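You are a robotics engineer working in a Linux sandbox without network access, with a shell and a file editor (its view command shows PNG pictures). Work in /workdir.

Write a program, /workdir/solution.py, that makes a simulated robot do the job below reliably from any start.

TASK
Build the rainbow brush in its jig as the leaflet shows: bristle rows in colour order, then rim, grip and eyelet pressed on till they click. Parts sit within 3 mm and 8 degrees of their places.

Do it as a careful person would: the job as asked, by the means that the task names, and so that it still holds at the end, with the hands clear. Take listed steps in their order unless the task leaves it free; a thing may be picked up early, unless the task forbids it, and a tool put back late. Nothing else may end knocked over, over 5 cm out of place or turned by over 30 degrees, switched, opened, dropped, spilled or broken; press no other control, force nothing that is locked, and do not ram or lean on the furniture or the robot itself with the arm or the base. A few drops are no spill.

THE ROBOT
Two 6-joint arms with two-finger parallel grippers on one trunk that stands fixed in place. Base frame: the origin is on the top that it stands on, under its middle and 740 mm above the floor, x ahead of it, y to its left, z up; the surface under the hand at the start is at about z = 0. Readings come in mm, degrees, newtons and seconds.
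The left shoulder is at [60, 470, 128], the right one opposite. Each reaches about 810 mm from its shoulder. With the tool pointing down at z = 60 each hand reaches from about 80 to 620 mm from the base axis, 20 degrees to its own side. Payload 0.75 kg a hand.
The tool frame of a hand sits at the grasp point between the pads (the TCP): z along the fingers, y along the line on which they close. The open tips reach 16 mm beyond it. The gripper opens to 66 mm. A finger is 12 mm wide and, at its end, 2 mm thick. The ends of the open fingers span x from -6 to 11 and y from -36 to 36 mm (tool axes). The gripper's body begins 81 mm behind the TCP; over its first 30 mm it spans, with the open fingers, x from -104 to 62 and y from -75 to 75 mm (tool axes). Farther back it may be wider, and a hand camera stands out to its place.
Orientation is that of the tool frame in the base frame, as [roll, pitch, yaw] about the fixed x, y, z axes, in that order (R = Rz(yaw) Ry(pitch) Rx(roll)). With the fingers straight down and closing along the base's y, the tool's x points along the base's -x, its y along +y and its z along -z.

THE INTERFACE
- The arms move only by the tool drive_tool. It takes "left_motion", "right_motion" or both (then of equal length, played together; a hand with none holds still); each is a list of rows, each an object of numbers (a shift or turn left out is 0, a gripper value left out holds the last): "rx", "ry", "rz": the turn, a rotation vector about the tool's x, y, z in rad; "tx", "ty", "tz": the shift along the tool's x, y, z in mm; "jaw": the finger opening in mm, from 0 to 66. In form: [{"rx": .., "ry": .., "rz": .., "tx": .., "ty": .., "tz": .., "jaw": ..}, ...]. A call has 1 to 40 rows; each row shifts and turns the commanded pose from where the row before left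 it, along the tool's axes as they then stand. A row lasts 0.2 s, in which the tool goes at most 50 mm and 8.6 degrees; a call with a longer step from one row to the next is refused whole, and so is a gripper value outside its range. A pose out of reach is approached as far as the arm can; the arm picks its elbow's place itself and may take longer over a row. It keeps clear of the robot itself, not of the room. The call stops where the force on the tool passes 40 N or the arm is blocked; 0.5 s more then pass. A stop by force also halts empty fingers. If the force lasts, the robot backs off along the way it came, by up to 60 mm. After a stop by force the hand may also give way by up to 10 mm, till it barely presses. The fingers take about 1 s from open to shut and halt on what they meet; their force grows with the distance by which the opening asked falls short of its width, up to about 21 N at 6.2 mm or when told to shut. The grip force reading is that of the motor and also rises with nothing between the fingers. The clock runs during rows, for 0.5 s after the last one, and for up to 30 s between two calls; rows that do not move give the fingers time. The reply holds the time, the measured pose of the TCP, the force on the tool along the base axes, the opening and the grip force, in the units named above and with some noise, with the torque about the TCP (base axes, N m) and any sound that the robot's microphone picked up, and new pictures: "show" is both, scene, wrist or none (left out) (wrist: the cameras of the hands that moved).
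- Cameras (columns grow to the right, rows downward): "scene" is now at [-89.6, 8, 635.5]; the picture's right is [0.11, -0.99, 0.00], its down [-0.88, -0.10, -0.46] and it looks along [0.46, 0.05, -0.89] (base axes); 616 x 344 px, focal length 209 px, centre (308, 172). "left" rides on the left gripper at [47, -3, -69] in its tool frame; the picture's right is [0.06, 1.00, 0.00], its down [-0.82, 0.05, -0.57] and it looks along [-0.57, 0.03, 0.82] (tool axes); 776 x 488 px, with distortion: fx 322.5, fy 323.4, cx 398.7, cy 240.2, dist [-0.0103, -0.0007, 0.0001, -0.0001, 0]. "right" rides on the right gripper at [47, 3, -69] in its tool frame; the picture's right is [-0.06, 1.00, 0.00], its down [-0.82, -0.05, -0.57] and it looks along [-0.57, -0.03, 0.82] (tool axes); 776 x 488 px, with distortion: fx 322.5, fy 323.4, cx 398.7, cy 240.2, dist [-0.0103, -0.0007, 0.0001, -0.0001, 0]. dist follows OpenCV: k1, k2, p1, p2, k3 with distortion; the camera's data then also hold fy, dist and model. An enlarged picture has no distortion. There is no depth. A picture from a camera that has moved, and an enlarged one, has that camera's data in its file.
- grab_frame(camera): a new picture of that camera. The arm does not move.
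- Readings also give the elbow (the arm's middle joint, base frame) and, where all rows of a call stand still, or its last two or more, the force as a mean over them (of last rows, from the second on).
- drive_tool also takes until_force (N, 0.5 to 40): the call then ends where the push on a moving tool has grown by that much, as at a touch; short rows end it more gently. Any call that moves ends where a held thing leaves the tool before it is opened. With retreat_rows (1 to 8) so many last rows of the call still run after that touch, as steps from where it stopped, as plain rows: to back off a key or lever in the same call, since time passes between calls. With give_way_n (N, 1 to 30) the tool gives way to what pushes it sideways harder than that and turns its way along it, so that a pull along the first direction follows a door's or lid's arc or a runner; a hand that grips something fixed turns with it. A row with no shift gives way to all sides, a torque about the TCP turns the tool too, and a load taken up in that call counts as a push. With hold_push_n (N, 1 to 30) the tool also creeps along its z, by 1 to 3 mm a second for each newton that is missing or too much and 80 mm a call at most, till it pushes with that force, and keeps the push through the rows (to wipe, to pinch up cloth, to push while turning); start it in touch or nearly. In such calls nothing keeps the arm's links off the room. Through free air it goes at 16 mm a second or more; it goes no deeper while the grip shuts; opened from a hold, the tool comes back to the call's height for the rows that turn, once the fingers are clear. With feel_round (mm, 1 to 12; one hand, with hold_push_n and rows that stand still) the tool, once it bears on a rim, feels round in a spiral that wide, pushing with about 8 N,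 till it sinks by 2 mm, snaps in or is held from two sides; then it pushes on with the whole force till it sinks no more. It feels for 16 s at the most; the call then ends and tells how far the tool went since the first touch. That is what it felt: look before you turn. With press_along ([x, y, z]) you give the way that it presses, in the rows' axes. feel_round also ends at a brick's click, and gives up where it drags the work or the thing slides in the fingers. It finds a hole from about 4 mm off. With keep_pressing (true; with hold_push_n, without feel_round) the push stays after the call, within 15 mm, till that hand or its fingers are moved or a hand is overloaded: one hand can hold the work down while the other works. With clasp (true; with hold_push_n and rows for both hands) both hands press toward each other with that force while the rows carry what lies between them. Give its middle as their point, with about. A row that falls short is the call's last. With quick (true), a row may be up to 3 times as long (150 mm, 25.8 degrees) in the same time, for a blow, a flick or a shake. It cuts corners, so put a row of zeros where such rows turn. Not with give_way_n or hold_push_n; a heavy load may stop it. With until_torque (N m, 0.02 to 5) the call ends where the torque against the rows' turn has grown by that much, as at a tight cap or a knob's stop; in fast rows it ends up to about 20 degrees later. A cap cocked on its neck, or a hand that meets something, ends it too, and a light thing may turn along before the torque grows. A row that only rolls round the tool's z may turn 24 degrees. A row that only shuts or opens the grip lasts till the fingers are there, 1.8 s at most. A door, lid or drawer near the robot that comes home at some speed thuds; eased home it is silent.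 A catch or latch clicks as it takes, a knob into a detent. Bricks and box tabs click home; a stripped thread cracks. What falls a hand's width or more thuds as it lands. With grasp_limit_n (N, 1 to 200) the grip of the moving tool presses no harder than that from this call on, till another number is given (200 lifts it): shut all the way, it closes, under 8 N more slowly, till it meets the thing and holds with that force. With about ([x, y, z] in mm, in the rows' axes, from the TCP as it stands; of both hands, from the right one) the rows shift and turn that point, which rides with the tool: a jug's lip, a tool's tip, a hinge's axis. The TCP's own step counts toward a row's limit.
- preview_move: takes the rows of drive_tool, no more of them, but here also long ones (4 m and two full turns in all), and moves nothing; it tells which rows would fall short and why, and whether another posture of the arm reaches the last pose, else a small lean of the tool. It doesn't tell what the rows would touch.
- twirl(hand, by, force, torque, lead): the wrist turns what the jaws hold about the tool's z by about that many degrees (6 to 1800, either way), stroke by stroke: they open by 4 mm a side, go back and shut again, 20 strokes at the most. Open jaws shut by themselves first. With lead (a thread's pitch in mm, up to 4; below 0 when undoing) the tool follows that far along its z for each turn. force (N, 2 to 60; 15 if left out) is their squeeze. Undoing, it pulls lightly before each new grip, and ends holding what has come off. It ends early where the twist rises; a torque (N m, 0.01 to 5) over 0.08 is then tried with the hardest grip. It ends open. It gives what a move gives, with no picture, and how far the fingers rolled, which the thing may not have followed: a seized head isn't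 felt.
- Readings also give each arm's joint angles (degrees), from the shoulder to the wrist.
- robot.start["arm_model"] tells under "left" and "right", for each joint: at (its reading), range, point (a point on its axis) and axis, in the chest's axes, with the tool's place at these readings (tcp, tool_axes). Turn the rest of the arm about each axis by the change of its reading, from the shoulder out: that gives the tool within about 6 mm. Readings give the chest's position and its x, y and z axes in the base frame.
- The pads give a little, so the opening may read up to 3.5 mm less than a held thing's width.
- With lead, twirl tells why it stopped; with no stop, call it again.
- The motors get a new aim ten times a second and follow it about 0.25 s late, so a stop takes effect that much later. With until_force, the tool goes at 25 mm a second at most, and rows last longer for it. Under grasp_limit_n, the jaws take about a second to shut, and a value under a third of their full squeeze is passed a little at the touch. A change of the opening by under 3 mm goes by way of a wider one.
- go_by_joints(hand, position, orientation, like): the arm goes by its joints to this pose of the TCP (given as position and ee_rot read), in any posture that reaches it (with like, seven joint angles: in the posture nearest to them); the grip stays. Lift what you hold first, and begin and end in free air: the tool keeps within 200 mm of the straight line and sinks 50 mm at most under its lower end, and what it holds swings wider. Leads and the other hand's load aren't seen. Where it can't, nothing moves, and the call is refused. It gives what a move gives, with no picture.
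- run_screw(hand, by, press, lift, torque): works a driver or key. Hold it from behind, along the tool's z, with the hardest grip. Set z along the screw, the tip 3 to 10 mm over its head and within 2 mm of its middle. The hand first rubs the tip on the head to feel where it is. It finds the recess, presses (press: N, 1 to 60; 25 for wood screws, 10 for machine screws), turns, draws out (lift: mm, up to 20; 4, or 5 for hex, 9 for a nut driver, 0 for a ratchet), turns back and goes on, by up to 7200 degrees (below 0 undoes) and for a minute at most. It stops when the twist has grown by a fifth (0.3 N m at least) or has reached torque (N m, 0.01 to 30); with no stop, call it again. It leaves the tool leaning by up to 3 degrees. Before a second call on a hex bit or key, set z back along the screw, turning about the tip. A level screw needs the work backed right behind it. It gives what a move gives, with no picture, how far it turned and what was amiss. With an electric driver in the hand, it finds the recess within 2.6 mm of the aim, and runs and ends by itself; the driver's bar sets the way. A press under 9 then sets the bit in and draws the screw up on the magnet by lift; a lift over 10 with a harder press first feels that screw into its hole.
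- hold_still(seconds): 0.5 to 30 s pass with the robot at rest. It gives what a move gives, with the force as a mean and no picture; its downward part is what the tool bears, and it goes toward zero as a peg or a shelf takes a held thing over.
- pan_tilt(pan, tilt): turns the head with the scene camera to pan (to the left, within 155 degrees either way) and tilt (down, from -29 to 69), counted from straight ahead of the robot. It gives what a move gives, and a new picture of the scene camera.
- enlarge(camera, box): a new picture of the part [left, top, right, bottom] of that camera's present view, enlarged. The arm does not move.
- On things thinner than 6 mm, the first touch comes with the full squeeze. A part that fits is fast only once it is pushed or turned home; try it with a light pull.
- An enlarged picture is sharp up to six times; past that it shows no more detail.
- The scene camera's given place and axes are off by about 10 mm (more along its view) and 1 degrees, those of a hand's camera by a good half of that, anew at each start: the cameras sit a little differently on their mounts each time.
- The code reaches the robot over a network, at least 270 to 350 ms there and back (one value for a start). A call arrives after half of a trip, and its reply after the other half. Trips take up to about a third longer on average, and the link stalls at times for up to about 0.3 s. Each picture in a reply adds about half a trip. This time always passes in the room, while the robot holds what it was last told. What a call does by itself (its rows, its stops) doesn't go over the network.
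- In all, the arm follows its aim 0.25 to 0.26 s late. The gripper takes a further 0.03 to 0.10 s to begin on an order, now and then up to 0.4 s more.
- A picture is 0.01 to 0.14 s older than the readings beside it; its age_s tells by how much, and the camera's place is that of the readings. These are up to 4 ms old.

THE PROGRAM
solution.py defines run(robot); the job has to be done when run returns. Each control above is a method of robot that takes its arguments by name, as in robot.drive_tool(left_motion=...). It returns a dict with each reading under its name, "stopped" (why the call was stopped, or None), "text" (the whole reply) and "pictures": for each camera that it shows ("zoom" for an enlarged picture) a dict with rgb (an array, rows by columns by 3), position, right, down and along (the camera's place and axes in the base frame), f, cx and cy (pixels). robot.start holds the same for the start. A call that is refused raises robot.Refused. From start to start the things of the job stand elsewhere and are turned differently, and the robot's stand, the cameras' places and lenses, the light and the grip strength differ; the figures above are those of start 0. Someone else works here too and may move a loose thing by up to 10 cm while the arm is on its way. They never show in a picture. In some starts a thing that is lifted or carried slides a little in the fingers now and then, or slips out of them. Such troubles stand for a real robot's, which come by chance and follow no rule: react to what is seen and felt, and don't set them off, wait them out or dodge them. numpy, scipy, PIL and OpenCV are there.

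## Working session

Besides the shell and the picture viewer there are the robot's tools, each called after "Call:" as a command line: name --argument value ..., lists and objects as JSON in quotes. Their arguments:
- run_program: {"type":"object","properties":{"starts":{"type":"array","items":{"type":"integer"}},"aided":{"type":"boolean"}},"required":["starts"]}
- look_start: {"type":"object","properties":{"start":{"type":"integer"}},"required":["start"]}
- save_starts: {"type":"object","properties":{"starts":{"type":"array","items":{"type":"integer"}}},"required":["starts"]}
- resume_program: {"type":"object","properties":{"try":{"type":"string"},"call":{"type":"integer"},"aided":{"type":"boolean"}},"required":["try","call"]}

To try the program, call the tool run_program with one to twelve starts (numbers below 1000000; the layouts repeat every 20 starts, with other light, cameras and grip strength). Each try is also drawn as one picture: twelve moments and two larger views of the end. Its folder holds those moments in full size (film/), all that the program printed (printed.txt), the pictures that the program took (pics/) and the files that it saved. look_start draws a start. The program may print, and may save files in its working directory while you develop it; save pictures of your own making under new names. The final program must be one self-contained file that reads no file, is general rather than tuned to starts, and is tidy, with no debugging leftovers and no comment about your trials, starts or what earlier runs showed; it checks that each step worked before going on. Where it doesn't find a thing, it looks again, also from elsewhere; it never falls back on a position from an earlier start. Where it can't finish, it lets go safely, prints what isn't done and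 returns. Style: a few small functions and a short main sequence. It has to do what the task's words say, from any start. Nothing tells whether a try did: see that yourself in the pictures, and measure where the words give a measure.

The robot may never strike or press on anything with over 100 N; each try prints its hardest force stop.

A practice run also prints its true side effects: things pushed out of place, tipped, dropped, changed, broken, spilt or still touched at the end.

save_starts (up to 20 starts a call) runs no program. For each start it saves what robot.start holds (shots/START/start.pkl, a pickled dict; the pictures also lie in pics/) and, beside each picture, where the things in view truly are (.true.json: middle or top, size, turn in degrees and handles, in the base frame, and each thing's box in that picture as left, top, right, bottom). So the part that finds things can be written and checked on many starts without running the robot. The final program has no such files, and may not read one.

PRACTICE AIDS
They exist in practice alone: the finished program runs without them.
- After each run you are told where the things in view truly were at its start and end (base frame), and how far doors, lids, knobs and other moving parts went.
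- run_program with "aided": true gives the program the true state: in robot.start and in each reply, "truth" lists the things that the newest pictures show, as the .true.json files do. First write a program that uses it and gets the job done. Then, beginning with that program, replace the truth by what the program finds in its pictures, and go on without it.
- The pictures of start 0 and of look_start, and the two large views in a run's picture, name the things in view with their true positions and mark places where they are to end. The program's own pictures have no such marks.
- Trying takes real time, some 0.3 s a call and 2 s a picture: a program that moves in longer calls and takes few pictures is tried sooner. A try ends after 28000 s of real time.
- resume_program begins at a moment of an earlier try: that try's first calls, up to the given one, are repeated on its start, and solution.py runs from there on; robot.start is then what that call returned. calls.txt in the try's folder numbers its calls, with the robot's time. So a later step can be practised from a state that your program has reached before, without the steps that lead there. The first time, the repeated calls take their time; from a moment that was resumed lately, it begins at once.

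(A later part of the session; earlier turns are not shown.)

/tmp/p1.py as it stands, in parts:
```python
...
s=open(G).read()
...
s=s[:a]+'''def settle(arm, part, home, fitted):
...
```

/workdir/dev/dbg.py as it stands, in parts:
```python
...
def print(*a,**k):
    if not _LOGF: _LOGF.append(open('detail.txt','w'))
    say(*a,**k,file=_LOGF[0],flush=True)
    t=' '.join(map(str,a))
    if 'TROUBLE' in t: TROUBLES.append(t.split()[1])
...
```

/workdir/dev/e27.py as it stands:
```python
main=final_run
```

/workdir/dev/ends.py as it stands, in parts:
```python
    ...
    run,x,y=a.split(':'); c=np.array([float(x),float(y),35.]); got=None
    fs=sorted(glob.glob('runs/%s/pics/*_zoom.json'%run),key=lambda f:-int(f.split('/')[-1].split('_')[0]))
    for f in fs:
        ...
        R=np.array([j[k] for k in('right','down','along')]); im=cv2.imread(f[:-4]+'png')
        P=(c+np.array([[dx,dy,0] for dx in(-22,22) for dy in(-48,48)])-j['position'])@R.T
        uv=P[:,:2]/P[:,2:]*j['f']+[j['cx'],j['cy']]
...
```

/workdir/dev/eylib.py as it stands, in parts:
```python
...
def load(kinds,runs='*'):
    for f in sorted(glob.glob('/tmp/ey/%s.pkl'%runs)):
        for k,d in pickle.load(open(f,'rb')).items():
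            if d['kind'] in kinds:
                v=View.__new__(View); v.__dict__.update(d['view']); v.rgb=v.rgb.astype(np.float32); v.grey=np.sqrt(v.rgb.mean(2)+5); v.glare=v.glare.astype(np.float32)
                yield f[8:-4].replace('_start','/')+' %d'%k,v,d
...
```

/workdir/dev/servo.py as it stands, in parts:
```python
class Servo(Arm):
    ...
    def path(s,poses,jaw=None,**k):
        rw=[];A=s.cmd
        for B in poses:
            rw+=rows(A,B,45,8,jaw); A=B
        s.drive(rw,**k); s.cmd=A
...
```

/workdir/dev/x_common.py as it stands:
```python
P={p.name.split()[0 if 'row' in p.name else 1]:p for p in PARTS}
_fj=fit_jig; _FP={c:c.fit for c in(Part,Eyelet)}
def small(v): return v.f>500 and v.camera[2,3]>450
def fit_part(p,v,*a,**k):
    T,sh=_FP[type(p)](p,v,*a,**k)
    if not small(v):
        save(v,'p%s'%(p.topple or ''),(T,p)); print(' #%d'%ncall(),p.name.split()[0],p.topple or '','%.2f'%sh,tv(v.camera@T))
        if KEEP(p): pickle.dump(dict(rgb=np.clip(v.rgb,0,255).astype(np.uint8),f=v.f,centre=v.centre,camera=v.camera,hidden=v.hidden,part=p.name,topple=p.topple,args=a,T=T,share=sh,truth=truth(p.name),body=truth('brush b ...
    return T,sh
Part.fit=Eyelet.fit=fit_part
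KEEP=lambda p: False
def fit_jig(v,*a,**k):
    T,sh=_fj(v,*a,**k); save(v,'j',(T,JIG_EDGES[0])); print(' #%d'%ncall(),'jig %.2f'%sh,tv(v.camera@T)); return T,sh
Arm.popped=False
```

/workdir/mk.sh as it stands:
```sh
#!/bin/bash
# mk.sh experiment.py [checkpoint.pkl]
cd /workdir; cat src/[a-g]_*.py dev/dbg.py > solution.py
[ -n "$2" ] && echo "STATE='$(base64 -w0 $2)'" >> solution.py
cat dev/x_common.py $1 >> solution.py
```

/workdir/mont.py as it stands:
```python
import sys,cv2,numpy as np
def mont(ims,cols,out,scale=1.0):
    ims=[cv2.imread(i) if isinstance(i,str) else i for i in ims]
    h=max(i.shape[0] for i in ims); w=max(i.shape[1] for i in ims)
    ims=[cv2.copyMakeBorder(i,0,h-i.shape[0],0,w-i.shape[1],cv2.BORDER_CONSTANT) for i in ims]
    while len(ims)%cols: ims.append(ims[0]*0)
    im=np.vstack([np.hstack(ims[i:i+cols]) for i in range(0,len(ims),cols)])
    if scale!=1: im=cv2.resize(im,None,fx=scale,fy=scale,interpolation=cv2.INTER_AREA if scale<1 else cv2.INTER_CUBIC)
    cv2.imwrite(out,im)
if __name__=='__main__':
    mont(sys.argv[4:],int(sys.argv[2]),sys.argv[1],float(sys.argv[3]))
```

View /workdir/v/ends.jpg

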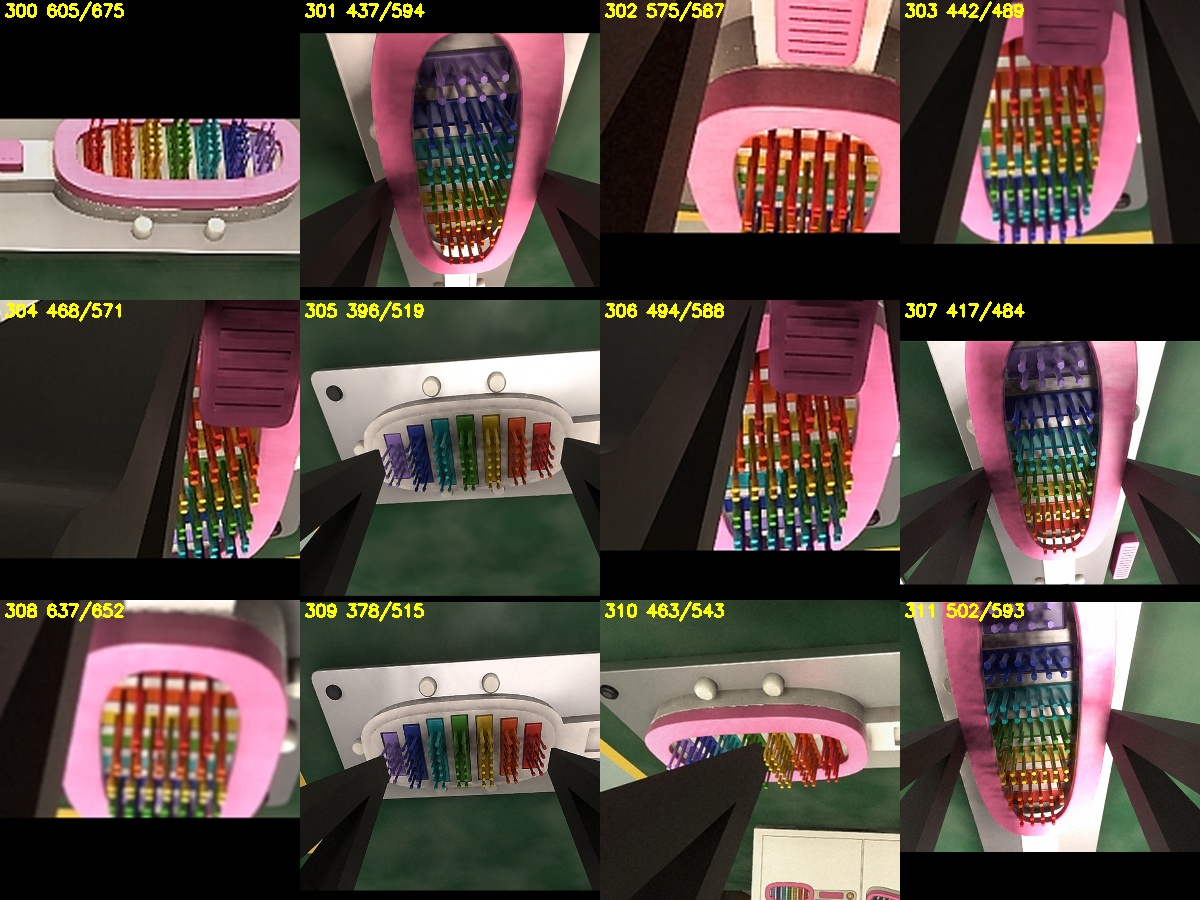

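```bash
cd /workdir; cat > dev/ends2.py <<'E'
# ends2.py out run:x:y ... : the side view of the rows before the rim, and the brush in the last scene picture
import sys,json,glob,cv2,numpy as np
sys.path.insert(0,'.')
from mont import mont
ims=[]
for a in sys.argv[2:]:
    run,x,y=a.split(':'); c=np.array([float(x),float(y),30.]); got=np.zeros((170,300,3),np.uint8)
    fs=sorted(glob.glob('runs/%s/pics/*_zoom.json'%run),key=lambda f:-int(f.split('/')[-1].split('_')[0]))
    for f in fs:
        j=json.load(open(f)); R=np.array([j[k] for k in('right','down','along')]); X=R@(c-j['position'])
        if j['position'][2]<300 and abs(X[2]-150)<22 and abs(X[0])<25 and abs(X[1]+22)<25 and abs(j['right'][1])>.75:
            m=(X[:2]/X[2]*j['f']+[j['cx'],j['cy']]).astype(int); im=cv2.copyMakeBorder(cv2.imread(f[:-4]+'png'),*[300]*4,0)
            got=cv2.resize(im[m[1]+300-125:m[1]+300+125,m[0]+300-220:m[0]+300+220],(300,170),interpolation=cv2.INTER_AREA); break
    cv2.putText(got,run[-3:],(4,16),0,.55,(0,255,255),2)
    im=cv2.imread(sorted(glob.glob('runs/%s/film/*s.png'%run))[-1])
    hsv=cv2.cvtColor(im,cv2.COLOR_BGR2HSV); u0=int(320-(float(y)+54)*.29)
    pink=((abs(hsv[...,0].astype(int)-160)<12)&(hsv[...,1]>50)&(hsv[...,2]>130)).astype(np.float32); pink[:120]=0; pink[:,:u0-70]=0; pink[:,u0+70:]=0
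    _,_,_,(u,v)=cv2.minMaxLoc(cv2.blur(pink,(70,18)))
    ims.append(np.vstack([got,cv2.resize(im[v-20:v+20,u-56:u+44],(300,120),interpolation=cv2.INTER_CUBIC)]))
mont(ims,4,sys.argv[1])
E
python3 dev/ends2.py v/ends.jpg 057_start300:370:-140 057_start301:369:-141 057_start302:319:-40 057_start303:319:-91 057_start304:369:-140 057_start305:369:-140 057_start306:369:-140 057_start307:319:-90 057_start308:421:-90 057_start309:370:-140 057_start310:319:-91 057_start311:169:-141
```

```text
(no output)
```

View /workdir/v/ends.jpg

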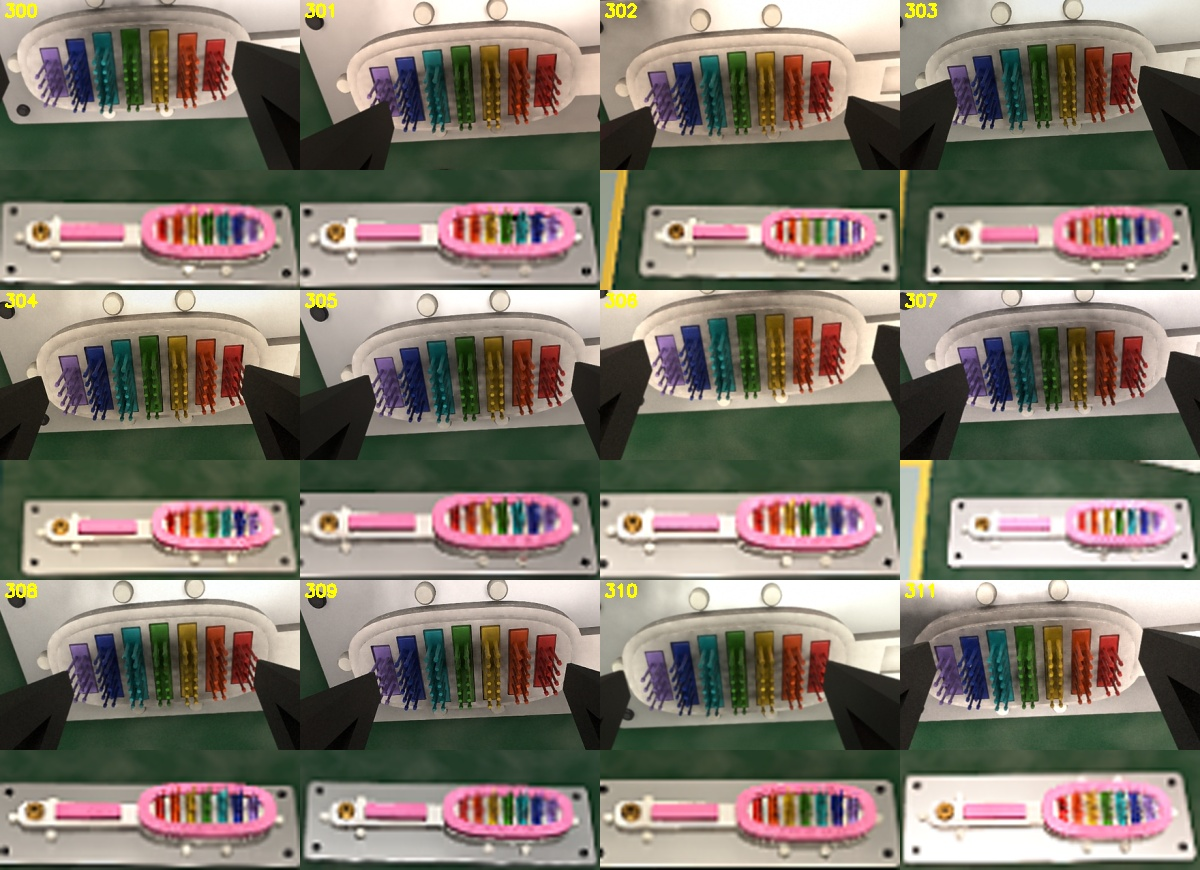

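Call:
run_program --starts '[312,313,314,315,316,317,318,319,325,333,338,354]'

```text
start 312: the program ran to its end; ended at 802 s after 524 calls; force stops 0; side effects: none; picture: runs/058_start312/film.png
truly, at the start (base frame, mm): red bristle row middle [249.0, 169.0, 14.0], turned -22.0 degrees; orange bristle row middle [50.0, -90.0, 14.0], turned -137.0 degrees; yellow bristle row middle [261.0, 96.0, 14.0], turned -55.0 degrees; green bristle row middle [142.0, -116.0, 14.0], turned 85.0 degrees; teal bristle row middle [142.0, 293.0, 14.0], turned 108.0 degrees; blue bristle row middle [168.0, -258.0, 14.0], turned 22.0 degrees; purple bristle row middle [284.0, -96.0, 14.0], turned 116.0 degrees; brush rim middle [-16.0, -276.0, 5.0], turned 135.0 degrees; handle grip middle [131.0, 213.0, 6.0], turned 0.0 degrees; hanging eyelet middle [134.0, -12.0, 7.0], turned -43.0 degrees; eyelet stand middle [185.0, -400.0, 5.0], turned -90.0 degrees; leaflet middle [453.0, 67.0, 133.0], turned -93.0 degrees; brush body middle [220.0, -86.0, 16.0], turned -90.0 degrees
truly, at the end (base frame, mm): orange bristle row middle [219.0, -113.0, 29.0], turned -90.0 degrees; yellow bristle row middle [219.0, -127.0, 29.0], turned 90.0 degrees; green bristle row middle [219.0, -140.0, 29.0], turned 90.0 degrees; teal bristle row middle [219.0, -155.0, 29.0], turned -90.0 degrees; blue bristle row middle [219.0, -169.0, 29.0], turned 90.0 degrees; purple bristle row middle [219.0, -182.0, 29.0], turned 90.0 degrees; brush rim middle [219.0, -141.0, 25.0], turned 90.0 degrees; handle grip middle [220.0, -34.0, 21.0], turned -90.0 degrees; hanging eyelet middle [220.0, 14.0, 20.0], turned -44.0 degrees; eyelet stand middle [185.0, -400.0, 5.0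], turned -90.0 degrees
The brush is built.

start 313: the program ran to its end; ended at 1077 s after 707 calls; force stops 0; side effects: none; picture: runs/058_start313/film.png
truly, at the start (base frame, mm): red bristle row middle [247.0, 11.0, 14.0], turned -27.0 degrees; orange bristle row middle [99.0, -156.0, 14.0], turned 165.0 degrees; yellow bristle row middle [213.0, 94.0, 14.0], turned -17.0 degrees; green bristle row middle [344.0, -351.0, 14.0], turned -5.0 degrees; teal bristle row middle [51.0, 91.0, 14.0], turned 134.0 degrees; blue bristle row middle [2.0, -79.0, 14.0], turned -152.0 degrees; purple bristle row middle [255.0, 348.0, 14.0], turned -80.0 degrees; brush rim middle [138.0, -321.0, 5.0], turned 170.0 degrees; handle grip middle [91.0, -4.0, 6.0], turned 172.0 degrees; hanging eyelet middle [6.0, -327.0, 7.0], turned 169.0 degrees; leaflet middle [390.0, 2.0, 133.0], turned -88.0 degrees; brush body middle [170.0, -86.0, 16.0], turned -90.0 degrees
truly, at the end (base frame, mm): red bristle row middle [171.0, -99.0, 29.0], turned -90.0 degrees; orange bristle row middle [171.0, -113.0, 29.0], turned 90.0 degrees; yellow bristle row middle [171.0, -127.0, 29.0], turned 90.0 degrees; green bristle row middle [171.0, -141.0, 29.0], turned 90.0 degrees; teal bristle row middle [171.0, -155.0, 29.0], turned 90.0 degrees; blue bristle row middle [171.0, -169.0, 29.0], turned -90.0 degrees; purple bristle row middle [171.0, -183.0, 29.0], turned 90.0 degrees; brush rim middle [171.0, -141.0, 25.0], turned 90.0 degrees; handle grip middle [171.0, -34.0, 21.0], turned -90.0 degrees; hanging eyelet middle [170.0, 14.0, 20.0], turned 140.0 degrees; eyelet stand middle [135.0, -400.0, 5.0], turned -90.0 degrees
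Trying the teal bristle row again: the teal bristle row does not go into its seat
The brush is built.

start 314: the program ran to its end; ended at 865 s after 561 calls; force stops 0; side effects: none; picture: runs/058_start314/film.png
truly, at the start (base frame, mm): red bristle row middle [314.0, 170.0, 14.0], turned 73.0 degrees; orange bristle row middle [215.0, 78.0, 14.0], turned 170.0 degrees; yellow bristle row middle [271.0, 412.0, 14.0], turned -136.0 degrees; green bristle row middle [183.0, -368.0, 14.0], turned 85.0 degrees; teal bristle row middle [113.0, 269.0, 14.0], turned -41.0 degrees; blue bristle row middle [408.0, -126.0, 14.0], turned 92.0 degrees; purple bristle row middle [273.0, 284.0, 14.0], turned 54.0 degrees; brush rim middle [122.0, -198.0, 5.0], turned -99.0 degrees; handle grip middle [218.0, -34.0, 6.0], turned -96.0 degrees; eyelet stand middle [285.0, -300.0, 5.0], turned -90.0 degrees; leaflet middle [569.0, 118.0, 133.0], turned -88.0 degrees
truly, at the end (base frame, mm): red bristle row middle [321.0, 3.0, 29.0], turned 90.0 degrees; brush rim middle [321.0, -40.0, 25.0], turned -90.0 degrees; handle grip middle [321.0, 67.0, 21.0], turned -90.0 degrees; hanging eyelet middle [320.0, 115.0, 20.0], turned 16.0 degrees; eyelet stand middle [285.0, -300.0, 5.0], turned -90.0 degrees
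The brush is built.

start 315: the program ran to its end; ended at 744 s after 478 calls; force stops 0; side effects: none; picture: runs/058_start315/film.png
truly, at the start (base frame, mm): red bristle row middle [396.0, 339.0, 14.0], turned 111.0 degrees; orange bristle row middle [438.0, -41.0, 14.0], turned 9.0 degrees; yellow bristle row middle [229.0, -38.0, 14.0], turned 73.0 degrees; green bristle row middle [481.0, -417.0, 14.0], turned -144.0 degrees; teal bristle row middle [227.0, 15.0, 14.0], turned 58.0 degrees; blue bristle row middle [310.0, -346.0, 14.0], turned 147.0 degrees; purple bristle row middle [259.0, 101.0, 14.0], turned 120.0 degrees; brush rim middle [272.0, -479.0, 5.0], turned 168.0 degrees; handle grip middle [408.0, 162.0, 6.0], turned -105.0 degrees; brush body middle [370.0, -86.0, 16.0], turned -90.0 degrees; leaflet middle [645.0, -62.0, 133.0], turned -91.0 degrees; eyelet stand middle [335.0, -400.0, 5.0], turned -90.0 degrees
truly, at the end (base frame, mm): red bristle row middle [370.0, -99.0, 29.0], turned 90.0 degrees; orange bristle row middle [370.0, -113.0, 29.0], turned 90.0 degrees; yellow bristle row middle [369.0, -127.0, 29.0], turned 90.0 degrees; green bristle row middle [369.0, -141.0, 29.0], turned -90.0 degrees; teal bristle row middle [369.0, -155.0, 29.0], turned 90.0 degrees; blue bristle row middle [369.0, -168.0, 29.0], turned -90.0 degrees; purple bristle row middle [369.0, -182.0, 29.0], turned 90.0 degrees; brush rim middle [369.0, -141.0, 25.0], turned -90.0 degrees; handle grip middle [369.0, -34.0, 21.0], turned -90.0 degrees; hanging eyelet middle [370.0, 14.0, 20.0], turned -48.0 degrees; eyelet stand middle [335.0, -400.0, 5.0], turned -90.0 degrees
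The brush is built.

start 316: the program ran to its end; ended at 790 s after 504 calls; force stops 0; side effects: none; picture: runs/058_start316/film.png
truly, at the start (base frame, mm): red bristle row middle [393.0, 64.0, 14.0], turned 69.0 degrees; orange bristle row middle [76.0, -285.0, 14.0], turned -76.0 degrees; yellow bristle row middle [363.0, 147.0, 14.0], turned -114.0 degrees; green bristle row middle [260.0, -359.0, 14.0], turned 2.0 degrees; teal bristle row middle [155.0, 92.0, 14.0], turned 116.0 degrees; blue bristle row middle [477.0, -155.0, 14.0], turned 75.0 degrees; purple bristle row middle [180.0, -21.0, 14.0], turned -76.0 degrees; brush rim middle [177.0, -196.0, 5.0], turned -151.0 degrees; handle grip middle [161.0, -81.0, 6.0], turned 62.0 degrees; brush body middle [370.0, -86.0, 16.0], turned -90.0 degrees; eyelet stand middle [335.0, -400.0, 5.0], turned -90.0 degrees; leaflet middle [651.0, -44.0, 133.0], turned -87.0 degrees
truly, at the end (base frame, mm): red bristle row middle [370.0, -99.0, 29.0], turned 90.0 degrees; orange bristle row middle [371.0, -113.0, 29.0], turned -89.0 degrees; yellow bristle row middle [371.0, -127.0, 29.0], turned -89.0 degrees; green bristle row middle [371.0, -141.0, 29.0], turned 91.0 degrees; teal bristle row middle [371.0, -155.0, 29.0], turned 90.0 degrees; blue bristle row middle [371.0, -169.0, 29.0], turned 90.0 degrees; brush rim middle [371.0, -141.0, 25.0], turned -90.0 degrees; handle grip middle [370.0, -34.0, 21.0], turned 90.0 degrees; hanging eyelet middle [369.0, 14.0, 20.0], turned -77.0 degrees; eyelet stand middle [335.0, -400.0, 5.0], turned -90.0 degrees
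Trying the yellow bristle row again: the left camera does not find the jig
The brush is built.

start 317: the program ran to its end; ended at 1017 s after 626 calls; force stops 0; side effects: none; picture: runs/058_start317/film.png
truly, at the start (base frame, mm): red bristle row middle [407.0, 215.0, 14.0], turned -154.0 degrees; orange bristle row middle [127.0, -261.0, 14.0], turned -175.0 degrees; yellow bristle row middle [299.0, 58.0, 14.0], turned -21.0 degrees; green bristle row middle [325.0, -282.0, 14.0], turned 77.0 degrees; teal bristle row middle [208.0, 187.0, 14.0], turned -138.0 degrees; blue bristle row middle [313.0, -352.0, 14.0], turned -28.0 degrees; purple bristle row middle [141.0, 243.0, 14.0], turned 62.0 degrees; brush rim middle [265.0, -127.0, 5.0], turned 64.0 degrees; handle grip middle [82.0, -131.0, 6.0], turned 62.0 degrees; hanging eyelet middle [-31.0, -184.0, 7.0], turned -82.0 degrees; leaflet middle [435.0, -36.0, 133.0], turned -91.0 degrees; brush body middle [170.0, -86.0, 16.0], turned -90.0 degrees
truly, at the end (base frame, mm): red bristle row middle [171.0, -98.0, 29.0], turned -90.0 degrees; orange bristle row middle [171.0, -112.0, 29.0], turned -90.0 degrees; yellow bristle row middle [171.0, -125.0, 29.0], turned 90.0 degrees; green bristle row middle [171.0, -140.0, 29.0], turned 90.0 degrees; teal bristle row middle [171.0, -153.0, 29.0], turned -90.0 degrees; blue bristle row middle [171.0, -168.0, 29.0], turned 90.0 degrees; purple bristle row middle [171.0, -182.0, 29.0], turned 90.0 degrees; brush rim middle [171.0, -140.0, 25.0], turned -90.0 degrees; handle grip middle [170.0, -33.0, 21.0], turned 90.0 degrees; hanging eyelet middle [170.0, 15.0, 20.0], turned -109.0 degrees; eyelet stand middle [135.0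, -400.0, 5.0], turned -90.0 degrees
The brush is built.

start 318: the program ran to its end; ended at 908 s after 552 calls; force stops 0; side effects: none; picture: runs/058_start318/film.png
truly, at the start (base frame, mm): red bristle row middle [541.0, 52.0, 14.0], turned -121.0 degrees; orange bristle row middle [324.0, -389.0, 14.0], turned -12.0 degrees; yellow bristle row middle [412.0, 143.0, 14.0], turned -129.0 degrees; green bristle row middle [208.0, -299.0, 14.0], turned -94.0 degrees; teal bristle row middle [253.0, 28.0, 14.0], turned 79.0 degrees; blue bristle row middle [523.0, -139.0, 14.0], turned -21.0 degrees; purple bristle row middle [505.0, 93.0, 14.0], turned 149.0 degrees; brush rim middle [252.0, -200.0, 5.0], turned -120.0 degrees; handle grip middle [357.0, -133.0, 6.0], turned 85.0 degrees; hanging eyelet middle [280.0, -370.0, 7.0], turned -9.0 degrees; brush body middle [420.0, -36.0, 16.0], turned -90.0 degrees; eyelet stand middle [385.0, -350.0, 5.0], turned -90.0 degrees; leaflet middle [709.0, -37.0, 133.0], turned -91.0 degrees
truly, at the end (base frame, mm): red bristle row middle [420.0, -48.0, 29.0], turned -90.0 degrees; orange bristle row middle [419.0, -62.0, 29.0], turned 90.0 degrees; yellow bristle row middle [420.0, -76.0, 29.0], turned 90.0 degrees; green bristle row middle [419.0, -90.0, 29.0], turned -90.0 degrees; teal bristle row middle [419.0, -104.0, 29.0], turned 90.0 degrees; blue bristle row middle [419.0, -118.0, 29.0], turned 90.0 degrees; purple bristle row middle [419.0, -132.0, 29.0], turned -91.0 degrees; brush rim middle [419.0, -90.0, 25.0], turned -91.0 degrees; handle grip middle [420.0, 17.0, 21.0], turned -90.0 degrees; hanging eyelet middle [420.0, 65.0, 20.0], turned 108.0 degrees; eyelet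 stand middle [385.0, -350.0, 5.0], turned -90.0 degrees
The brush is built.

start 319: the program ran to its end; ended at 837 s after 496 calls; force stops 0; side effects: none; picture: runs/058_start319/film.png
truly, at the start (base frame, mm): red bristle row middle [583.0, 206.0, 14.0], turned -135.0 degrees; orange bristle row middle [276.0, -366.0, 14.0], turned -20.0 degrees; yellow bristle row middle [247.0, 2.0, 14.0], turned -101.0 degrees; green bristle row middle [323.0, -255.0, 14.0], turned -149.0 degrees; teal bristle row middle [405.0, 147.0, 14.0], turned -134.0 degrees; blue bristle row middle [425.0, -433.0, 14.0], turned -173.0 degrees; purple bristle row middle [536.0, 203.0, 14.0], turned -175.0 degrees; brush rim middle [104.0, -180.0, 5.0], turned 93.0 degrees; handle grip middle [126.0, 100.0, 6.0], turned 57.0 degrees; brush body middle [370.0, -86.0, 16.0], turned -90.0 degrees; leaflet middle [603.0, -117.0, 133.0], turned -83.0 degrees; eyelet stand middle [335.0, -400.0, 5.0], turned -90.0 degrees
truly, at the end (base frame, mm): red bristle row middle [369.0, -97.0, 29.0], turned -90.0 degrees; teal bristle row middle [369.0, -154.0, 29.0], turned 90.0 degrees; blue bristle row middle [369.0, -167.0, 29.0], turned -90.0 degrees; purple bristle row middle [369.0, -181.0, 29.0], turned 90.0 degrees; brush rim middle [369.0, -140.0, 25.0], turned 90.0 degrees; handle grip middle [370.0, -33.0, 21.0], turned 90.0 degrees; hanging eyelet middle [370.0, 15.0, 20.0], turned -106.0 degrees; eyelet stand middle [335.0, -400.0, 5.0], turned -90.0 degrees
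The brush is built.

start 325: the program ran to its end; ended at 628 s after 411 calls; force stops 0; side effects: none; picture: runs/058_start325/film.png
truly, at the start (base frame, mm): red bristle row middle [246.0, 74.0, 14.0], turned 142.0 degrees; orange bristle row middle [457.0, -320.0, 14.0], turned 119.0 degrees; yellow bristle row middle [405.0, 282.0, 14.0], turned -127.0 degrees; green bristle row middle [447.0, -240.0, 14.0], turned 16.0 degrees; teal bristle row middle [256.0, 122.0, 14.0], turned 83.0 degrees; blue bristle row middle [410.0, -357.0, 14.0], turned 153.0 degrees; purple bristle row middle [322.0, 68.0, 14.0], turned -134.0 degrees; brush rim middle [393.0, -497.0, 5.0], turned -2.0 degrees; handle grip middle [194.0, -38.0, 6.0], turned 113.0 degrees; hanging eyelet middle [193.0, -216.0, 7.0], turned -32.0 degrees; brush body middle [370.0, -86.0, 16.0], turned -90.0 degrees; leaflet middle [651.0, -111.0, 133.0], turned -88.0 degrees; eyelet stand middle [335.0, -400.0, 5.0], turned -90.0 degrees
truly, at the end (base frame, mm): red bristle row middle [369.0, -99.0, 29.0], turned 90.0 degrees; orange bristle row middle [369.0, -113.0, 29.0], turned -90.0 degrees; yellow bristle row middle [370.0, -126.0, 29.0], turned 90.0 degrees; green bristle row middle [370.0, -141.0, 29.0], turned 90.0 degrees; teal bristle row middle [370.0, -154.0, 29.0], turned 90.0 degrees; blue bristle row middle [370.0, -168.0, 29.0], turned -90.0 degrees; purple bristle row middle [369.0, -182.0, 29.0], turned -90.0 degrees; brush rim middle [370.0, -140.0, 25.0], turned 90.0 degrees; handle grip middle [370.0, -33.0, 21.0], turned 90.0 degrees; hanging eyelet middle [370.0, 15.0, 20.0], turned -3.0 degrees; eyelet stand middle [335.0, -400.0,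 5.0], turned -90.0 degrees
The brush is built.

start 333: the program ran to its end; ended at 971 s after 639 calls; force stops 0; side effects: none; picture: runs/058_start333/film.png
truly, at the start (base frame, mm): red bristle row middle [247.0, 11.0, 14.0], turned -27.0 degrees; orange bristle row middle [99.0, -156.0, 14.0], turned 165.0 degrees; yellow bristle row middle [213.0, 94.0, 14.0], turned -17.0 degrees; green bristle row middle [344.0, -351.0, 14.0], turned -5.0 degrees; teal bristle row middle [51.0, 91.0, 14.0], turned 134.0 degrees; blue bristle row middle [2.0, -79.0, 14.0], turned -152.0 degrees; purple bristle row middle [255.0, 348.0, 14.0], turned -80.0 degrees; brush rim middle [138.0, -321.0, 5.0], turned 170.0 degrees; handle grip middle [91.0, -4.0, 6.0], turned 172.0 degrees; eyelet stand middle [135.0, -400.0, 5.0], turned -90.0 degrees; leaflet middle [390.0, 2.0, 133.0], turned -88.0 degrees
truly, at the end (base frame, mm): red bristle row middle [170.0, -98.0, 29.0], turned -90.0 degrees; orange bristle row middle [170.0, -113.0, 29.0], turned 90.0 degrees; yellow bristle row middle [170.0, -126.0, 29.0], turned 90.0 degrees; green bristle row middle [170.0, -140.0, 29.0], turned 90.0 degrees; teal bristle row middle [170.0, -154.0, 29.0], turned 90.0 degrees; blue bristle row middle [170.0, -169.0, 29.0], turned -90.0 degrees; purple bristle row middle [170.0, -183.0, 29.0], turned 90.0 degrees; brush rim middle [170.0, -140.0, 25.0], turned 90.0 degrees; handle grip middle [170.0, -33.0, 21.0], turned -90.0 degrees; hanging eyelet middle [170.0, 15.0, 20.0], turned 139.0 degrees; eyelet stand middle [135.0, -400.0, 5.0], turned -90.0 degrees
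The brush is built.

start 338: the program ran to its end; ended at 852 s after 544 calls; force stops 0; side effects: none; picture: runs/058_start338/film.png
truly, at the start (base frame, mm): red bristle row middle [541.0, 52.0, 14.0], turned -121.0 degrees; orange bristle row middle [324.0, -389.0, 14.0], turned -12.0 degrees; yellow bristle row middle [412.0, 143.0, 14.0], turned -129.0 degrees; green bristle row middle [208.0, -299.0, 14.0], turned -94.0 degrees; teal bristle row middle [253.0, 28.0, 14.0], turned 79.0 degrees; blue bristle row middle [523.0, -139.0, 14.0], turned -21.0 degrees; purple bristle row middle [505.0, 93.0, 14.0], turned 149.0 degrees; brush rim middle [252.0, -200.0, 5.0], turned -120.0 degrees; handle grip middle [357.0, -133.0, 6.0], turned 85.0 degrees; hanging eyelet middle [280.0, -370.0, 7.0], turned -9.0 degrees; brush body middle [420.0, -36.0, 16.0], turned -90.0 degrees; eyelet stand middle [385.0, -350.0, 5.0], turned -90.0 degrees; leaflet middle [709.0, -37.0, 133.0], turned -91.0 degrees
truly, at the end (base frame, mm): red bristle row middle [419.0, -48.0, 29.0], turned -90.0 degrees; orange bristle row middle [419.0, -62.0, 29.0], turned 90.0 degrees; yellow bristle row middle [419.0, -75.0, 29.0], turned 90.0 degrees; green bristle row middle [420.0, -90.0, 29.0], turned -90.0 degrees; teal bristle row middle [419.0, -104.0, 29.0], turned 90.0 degrees; blue bristle row middle [419.0, -118.0, 29.0], turned 90.0 degrees; purple bristle row middle [420.0, -132.0, 29.0], turned -90.0 degrees; brush rim middle [420.0, -90.0, 25.0], turned -90.0 degrees; handle grip middle [420.0, 17.0, 21.0], turned -90.0 degrees; hanging eyelet middle [420.0, 65.0, 20.0], turned -133.0 degrees; eyelet stand middle [385.0, -350.0, 5.0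], turned -90.0 degrees
The brush is built.

start 354: the program ran to its end; ended at 1114 s after 742 calls; force stops 0; side effects: none; picture: runs/058_start354/film.png
truly, at the start (base frame, mm): red bristle row middle [314.0, 170.0, 14.0], turned 73.0 degrees; orange bristle row middle [215.0, 78.0, 14.0], turned 170.0 degrees; yellow bristle row middle [271.0, 412.0, 14.0], turned -136.0 degrees; green bristle row middle [183.0, -368.0, 14.0], turned 85.0 degrees; teal bristle row middle [113.0, 269.0, 14.0], turned -41.0 degrees; blue bristle row middle [408.0, -126.0, 14.0], turned 92.0 degrees; purple bristle row middle [273.0, 284.0, 14.0], turned 54.0 degrees; brush rim middle [122.0, -198.0, 5.0], turned -99.0 degrees; handle grip middle [218.0, -34.0, 6.0], turned -96.0 degrees; eyelet stand middle [285.0, -300.0, 5.0], turned -90.0 degrees
truly, at the end (base frame, mm): red bristle row middle [320.0, 3.0, 29.0], turned 90.0 degrees; yellow bristle row middle [320.0, -26.0, 29.0], turned -90.0 degrees; green bristle row middle [320.0, -40.0, 29.0], turned -90.0 degrees; teal bristle row middle [320.0, -54.0, 29.0], turned 90.0 degrees; purple bristle row middle [320.0, -82.0, 29.0], turned -90.0 degrees; brush rim middle [320.0, -40.0, 25.0], turned -90.0 degrees; handle grip middle [320.0, 67.0, 21.0], turned -90.0 degrees; hanging eyelet middle [319.0, 115.0, 20.0], turned 18.0 degrees; eyelet stand middle [285.0, -300.0, 5.0], turned -90.0 degrees
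Trying the green bristle row again: it found no way there; nothing moved
Trying the green bristle row again: it found no way there; nothing moved
Trying the green bristle row again: it found no way there; nothing moved
Trying the green bristle row again: it found no way there; nothing moved
The brush is built.
```

```bash
cd /workdir; cmp solution.py old/final_057.py && echo same; python3 dev/ends2.py v/ends.jpg 058_start312:219:-141 058_start313:171:-141 058_start314:321:-40 058_start315:369:-141 058_start316:371:-141 058_start317:171:-140 058_start318:419:-90 058_start319:369:-140 058_start325:370:-140 058_start333:170:-140 058_start338:420:-90 058_start354:320:-40; grep -n -i "refus\|no way" runs/058_start354/calls.txt | head; wc -l runs/058_start354/calls.txt
```

```text
same
738 runs/058_start354/calls.txt
```

View /workdir/v/ends.jpg

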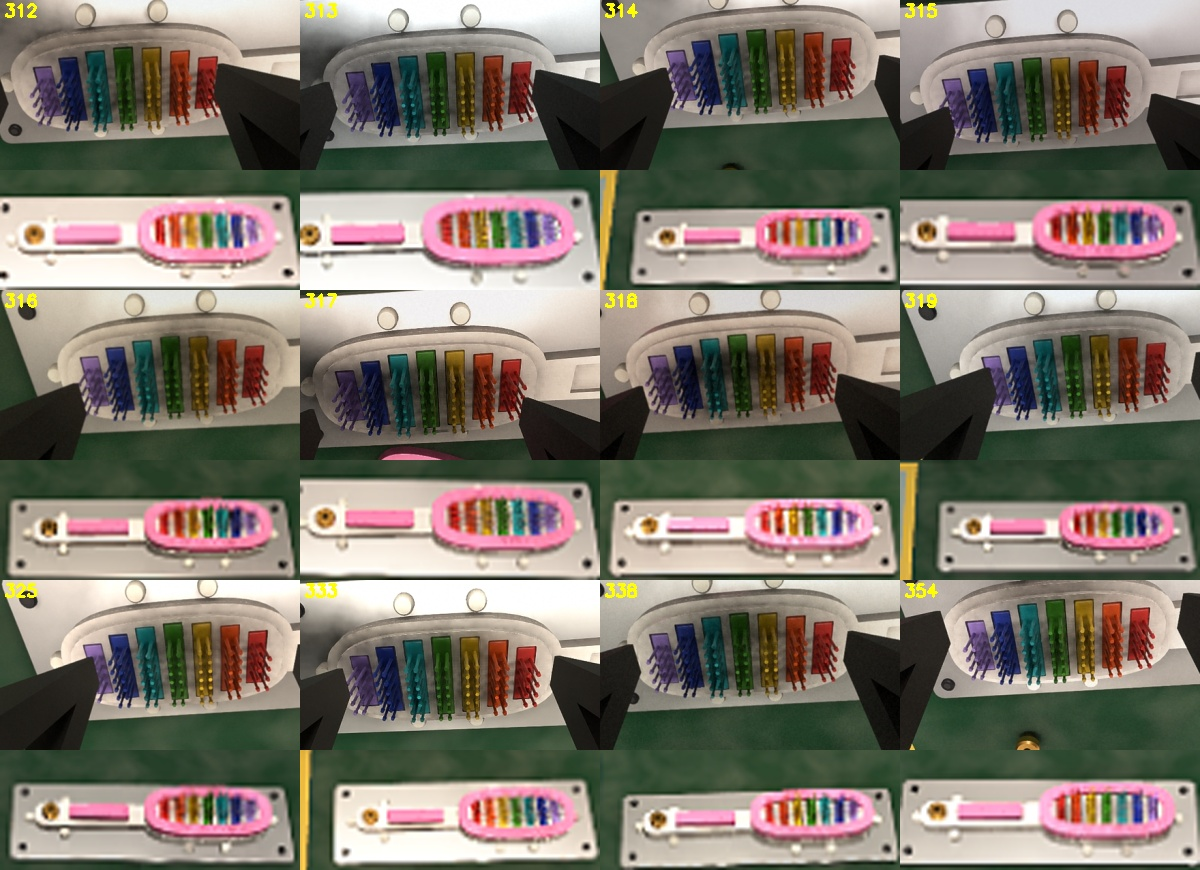

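```bash
cd /workdir; awk '{if (NR>1 && $1!=p+1) print "gap", p, $1; p=$1}' runs/058_start354/calls.txt; awk '{printf "%s:%s ", $1, substr($4,1,4)} END {print ""}' runs/058_start354/calls.txt | tr ' ' '\n' | sed -n '195,400p' | tr '\n' ' '; echo; head -3 runs/058_start354/calls.txt; cat runs/058_start354/printed.txt
```

```text
195:enla 196:driv 197:driv 198:driv 199:driv 200:enla 201:driv 202:driv 203:enla 204:driv 205:enla 206:driv 207:driv 208:driv 209:driv 210:enla 211:driv 212:driv 213:enla 214:driv 215:enla 216:driv 217:driv 218:driv 219:enla 220:driv 221:driv 222:driv 223:driv 224:enla 225:grab 226:go_b 227:prev 228:prev 229:driv 230:enla 231:prev 232:prev 233:prev 234:prev 235:prev 236:prev 237:prev 238:prev 239:prev 240:prev 241:driv 242:driv 243:driv 244:driv 245:go_b 246:grab 247:go_b 248:prev 249:prev 250:driv 251:enla 252:prev 253:prev 254:driv 255:enla 256:enla 257:enla 258:enla 259:enla 260:enla 261:enla 262:enla 263:enla 264:grab 265:go_b 266:prev 267:prev 268:driv 269:enla 270:prev 271:prev 272:prev 273:prev 274:prev 275:prev 276:prev 277:prev 278:prev 279:prev 280:driv 281:driv 282:driv 283:driv 284:go_b 285:grab 286:go_b 287:prev 288:prev 289:driv 290:enla 291:prev 292:prev 293:driv 294:enla 295:enla 296:enla 297:enla 298:enla 299:enla 300:enla 301:enla 302:enla 303:grab 304:go_b 305:prev 306:prev 307:driv 308:enla 309:prev 310:prev 311:prev 312:prev 313:prev 314:prev 315:prev 316:prev 317:prev 318:prev 319:driv 320:driv 321:driv 322:driv 323:go_b 324:grab 325:go_b 326:prev 327:prev 328:driv 329:enla 330:prev 331:prev 332:driv 333:enla 334:enla 335:enla 336:enla 337:enla 338:enla 339:enla 340:enla 341:enla 342:grab 343:go_b 344:prev 345:prev 346:driv 347:enla 348:prev 349:prev 350:prev 351:prev 352:prev 353:prev 354:prev 355:prev 356:prev 357:prev 358:driv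 359:driv 360:driv 361:driv 362:go_b 363:grab 364:go_b 365:prev 366:prev 367:driv 368:enla 369:prev 370:prev 371:driv 372:enla 373:enla 374:enla 375:enla 376:enla 377:enla 378:enla 379:enla 380:enla 381:grab 382:go_b 383:prev 384:prev 385:driv 386:enla 387:prev 388:prev 389:prev 390:prev 391:prev 392:prev 393:prev 394:prev 395:prev 396:prev 397:driv 398:enla 399:driv 400:driv 
1 1.8 s go_by_joints
2 3.4 s go_by_joints
3 4.8 s pan_tilt
Trying the green bristle row again: it found no way there; nothing moved
Trying the green bristle row again: it found no way there; nothing moved
Trying the green bristle row again: it found no way there; nothing moved
Trying the green bristle row again: it found no way there; nothing moved
The brush is built.
```

View /workdir/runs/058_start354/film.png

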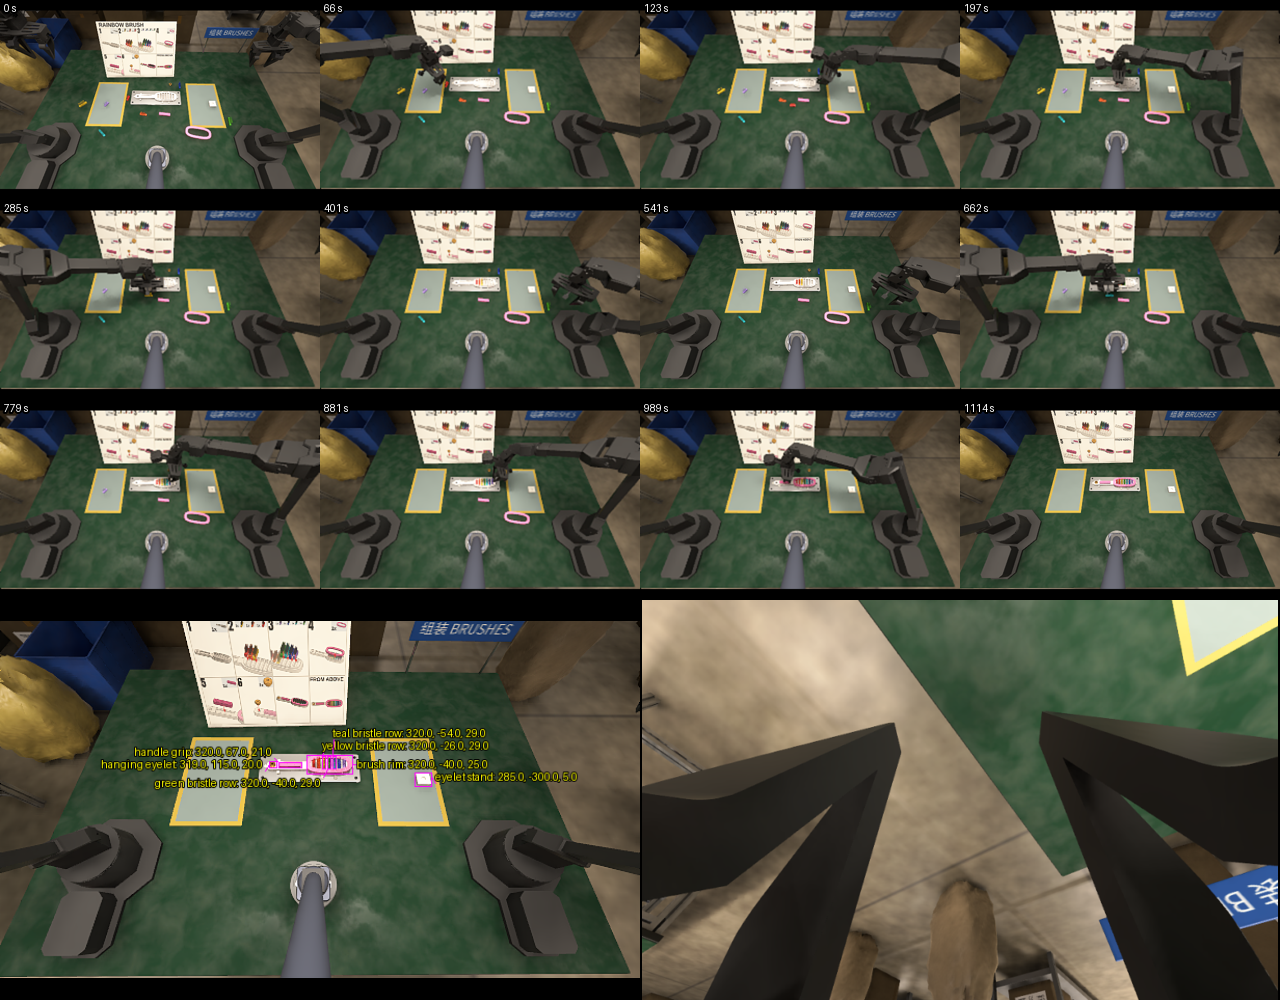

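```bash
cd /workdir; python3 - <<'E'
import glob,json,sys,cv2
sys.path.insert(0,'.')
from mont import mont
fs=sorted(glob.glob('runs/058_start316/pics/*_zoom.json'),key=lambda f:int(f.split('/')[-1].split('_')[0]))
L=[]
for f in fs:
    j=json.load(open(f)); n=int(f.split('/')[-1].split('_')[0])
    if j['position'][2]<450 and 95<n<215: L.append((n,f,j['position']))
print([(n,[round(x) for x in p]) for n,f,p in L])
ims=[]
for n,f,p in L[-24:]:
    im=cv2.resize(cv2.imread(f[:-4]+'png'),(300,189),interpolation=cv2.INTER_AREA); cv2.putText(im,str(n),(4,16),0,.55,(0,255,255),2); ims.append(im)
mont(ims,4,'v/a.jpg')
E
./mk.sh dev/e27.py
```

```text
[(100, [366, -181, 128]), (102, [366, -181, 110]), (107, [365, -163, 107]), (113, [365, -163, 140]), (124, [261, -26, 143]), (129, [367, -62, 210]), (134, [357, 137, 142]), (138, [356, 73, 197]), (143, [214, -44, 137]), (148, [262, 98, 141]), (152, [356, 12, 144]), (157, [213, 7, 142]), (162, [305, 66, 142]), (166, [277, -4, 196]), (171, [230, 58, 141]), (175, [228, -66, 143]), (186, [294, -124, 179]), (204, [308, 33, 171]), (209, [306, 124, 151]), (213, [207, 3, 150])]
```

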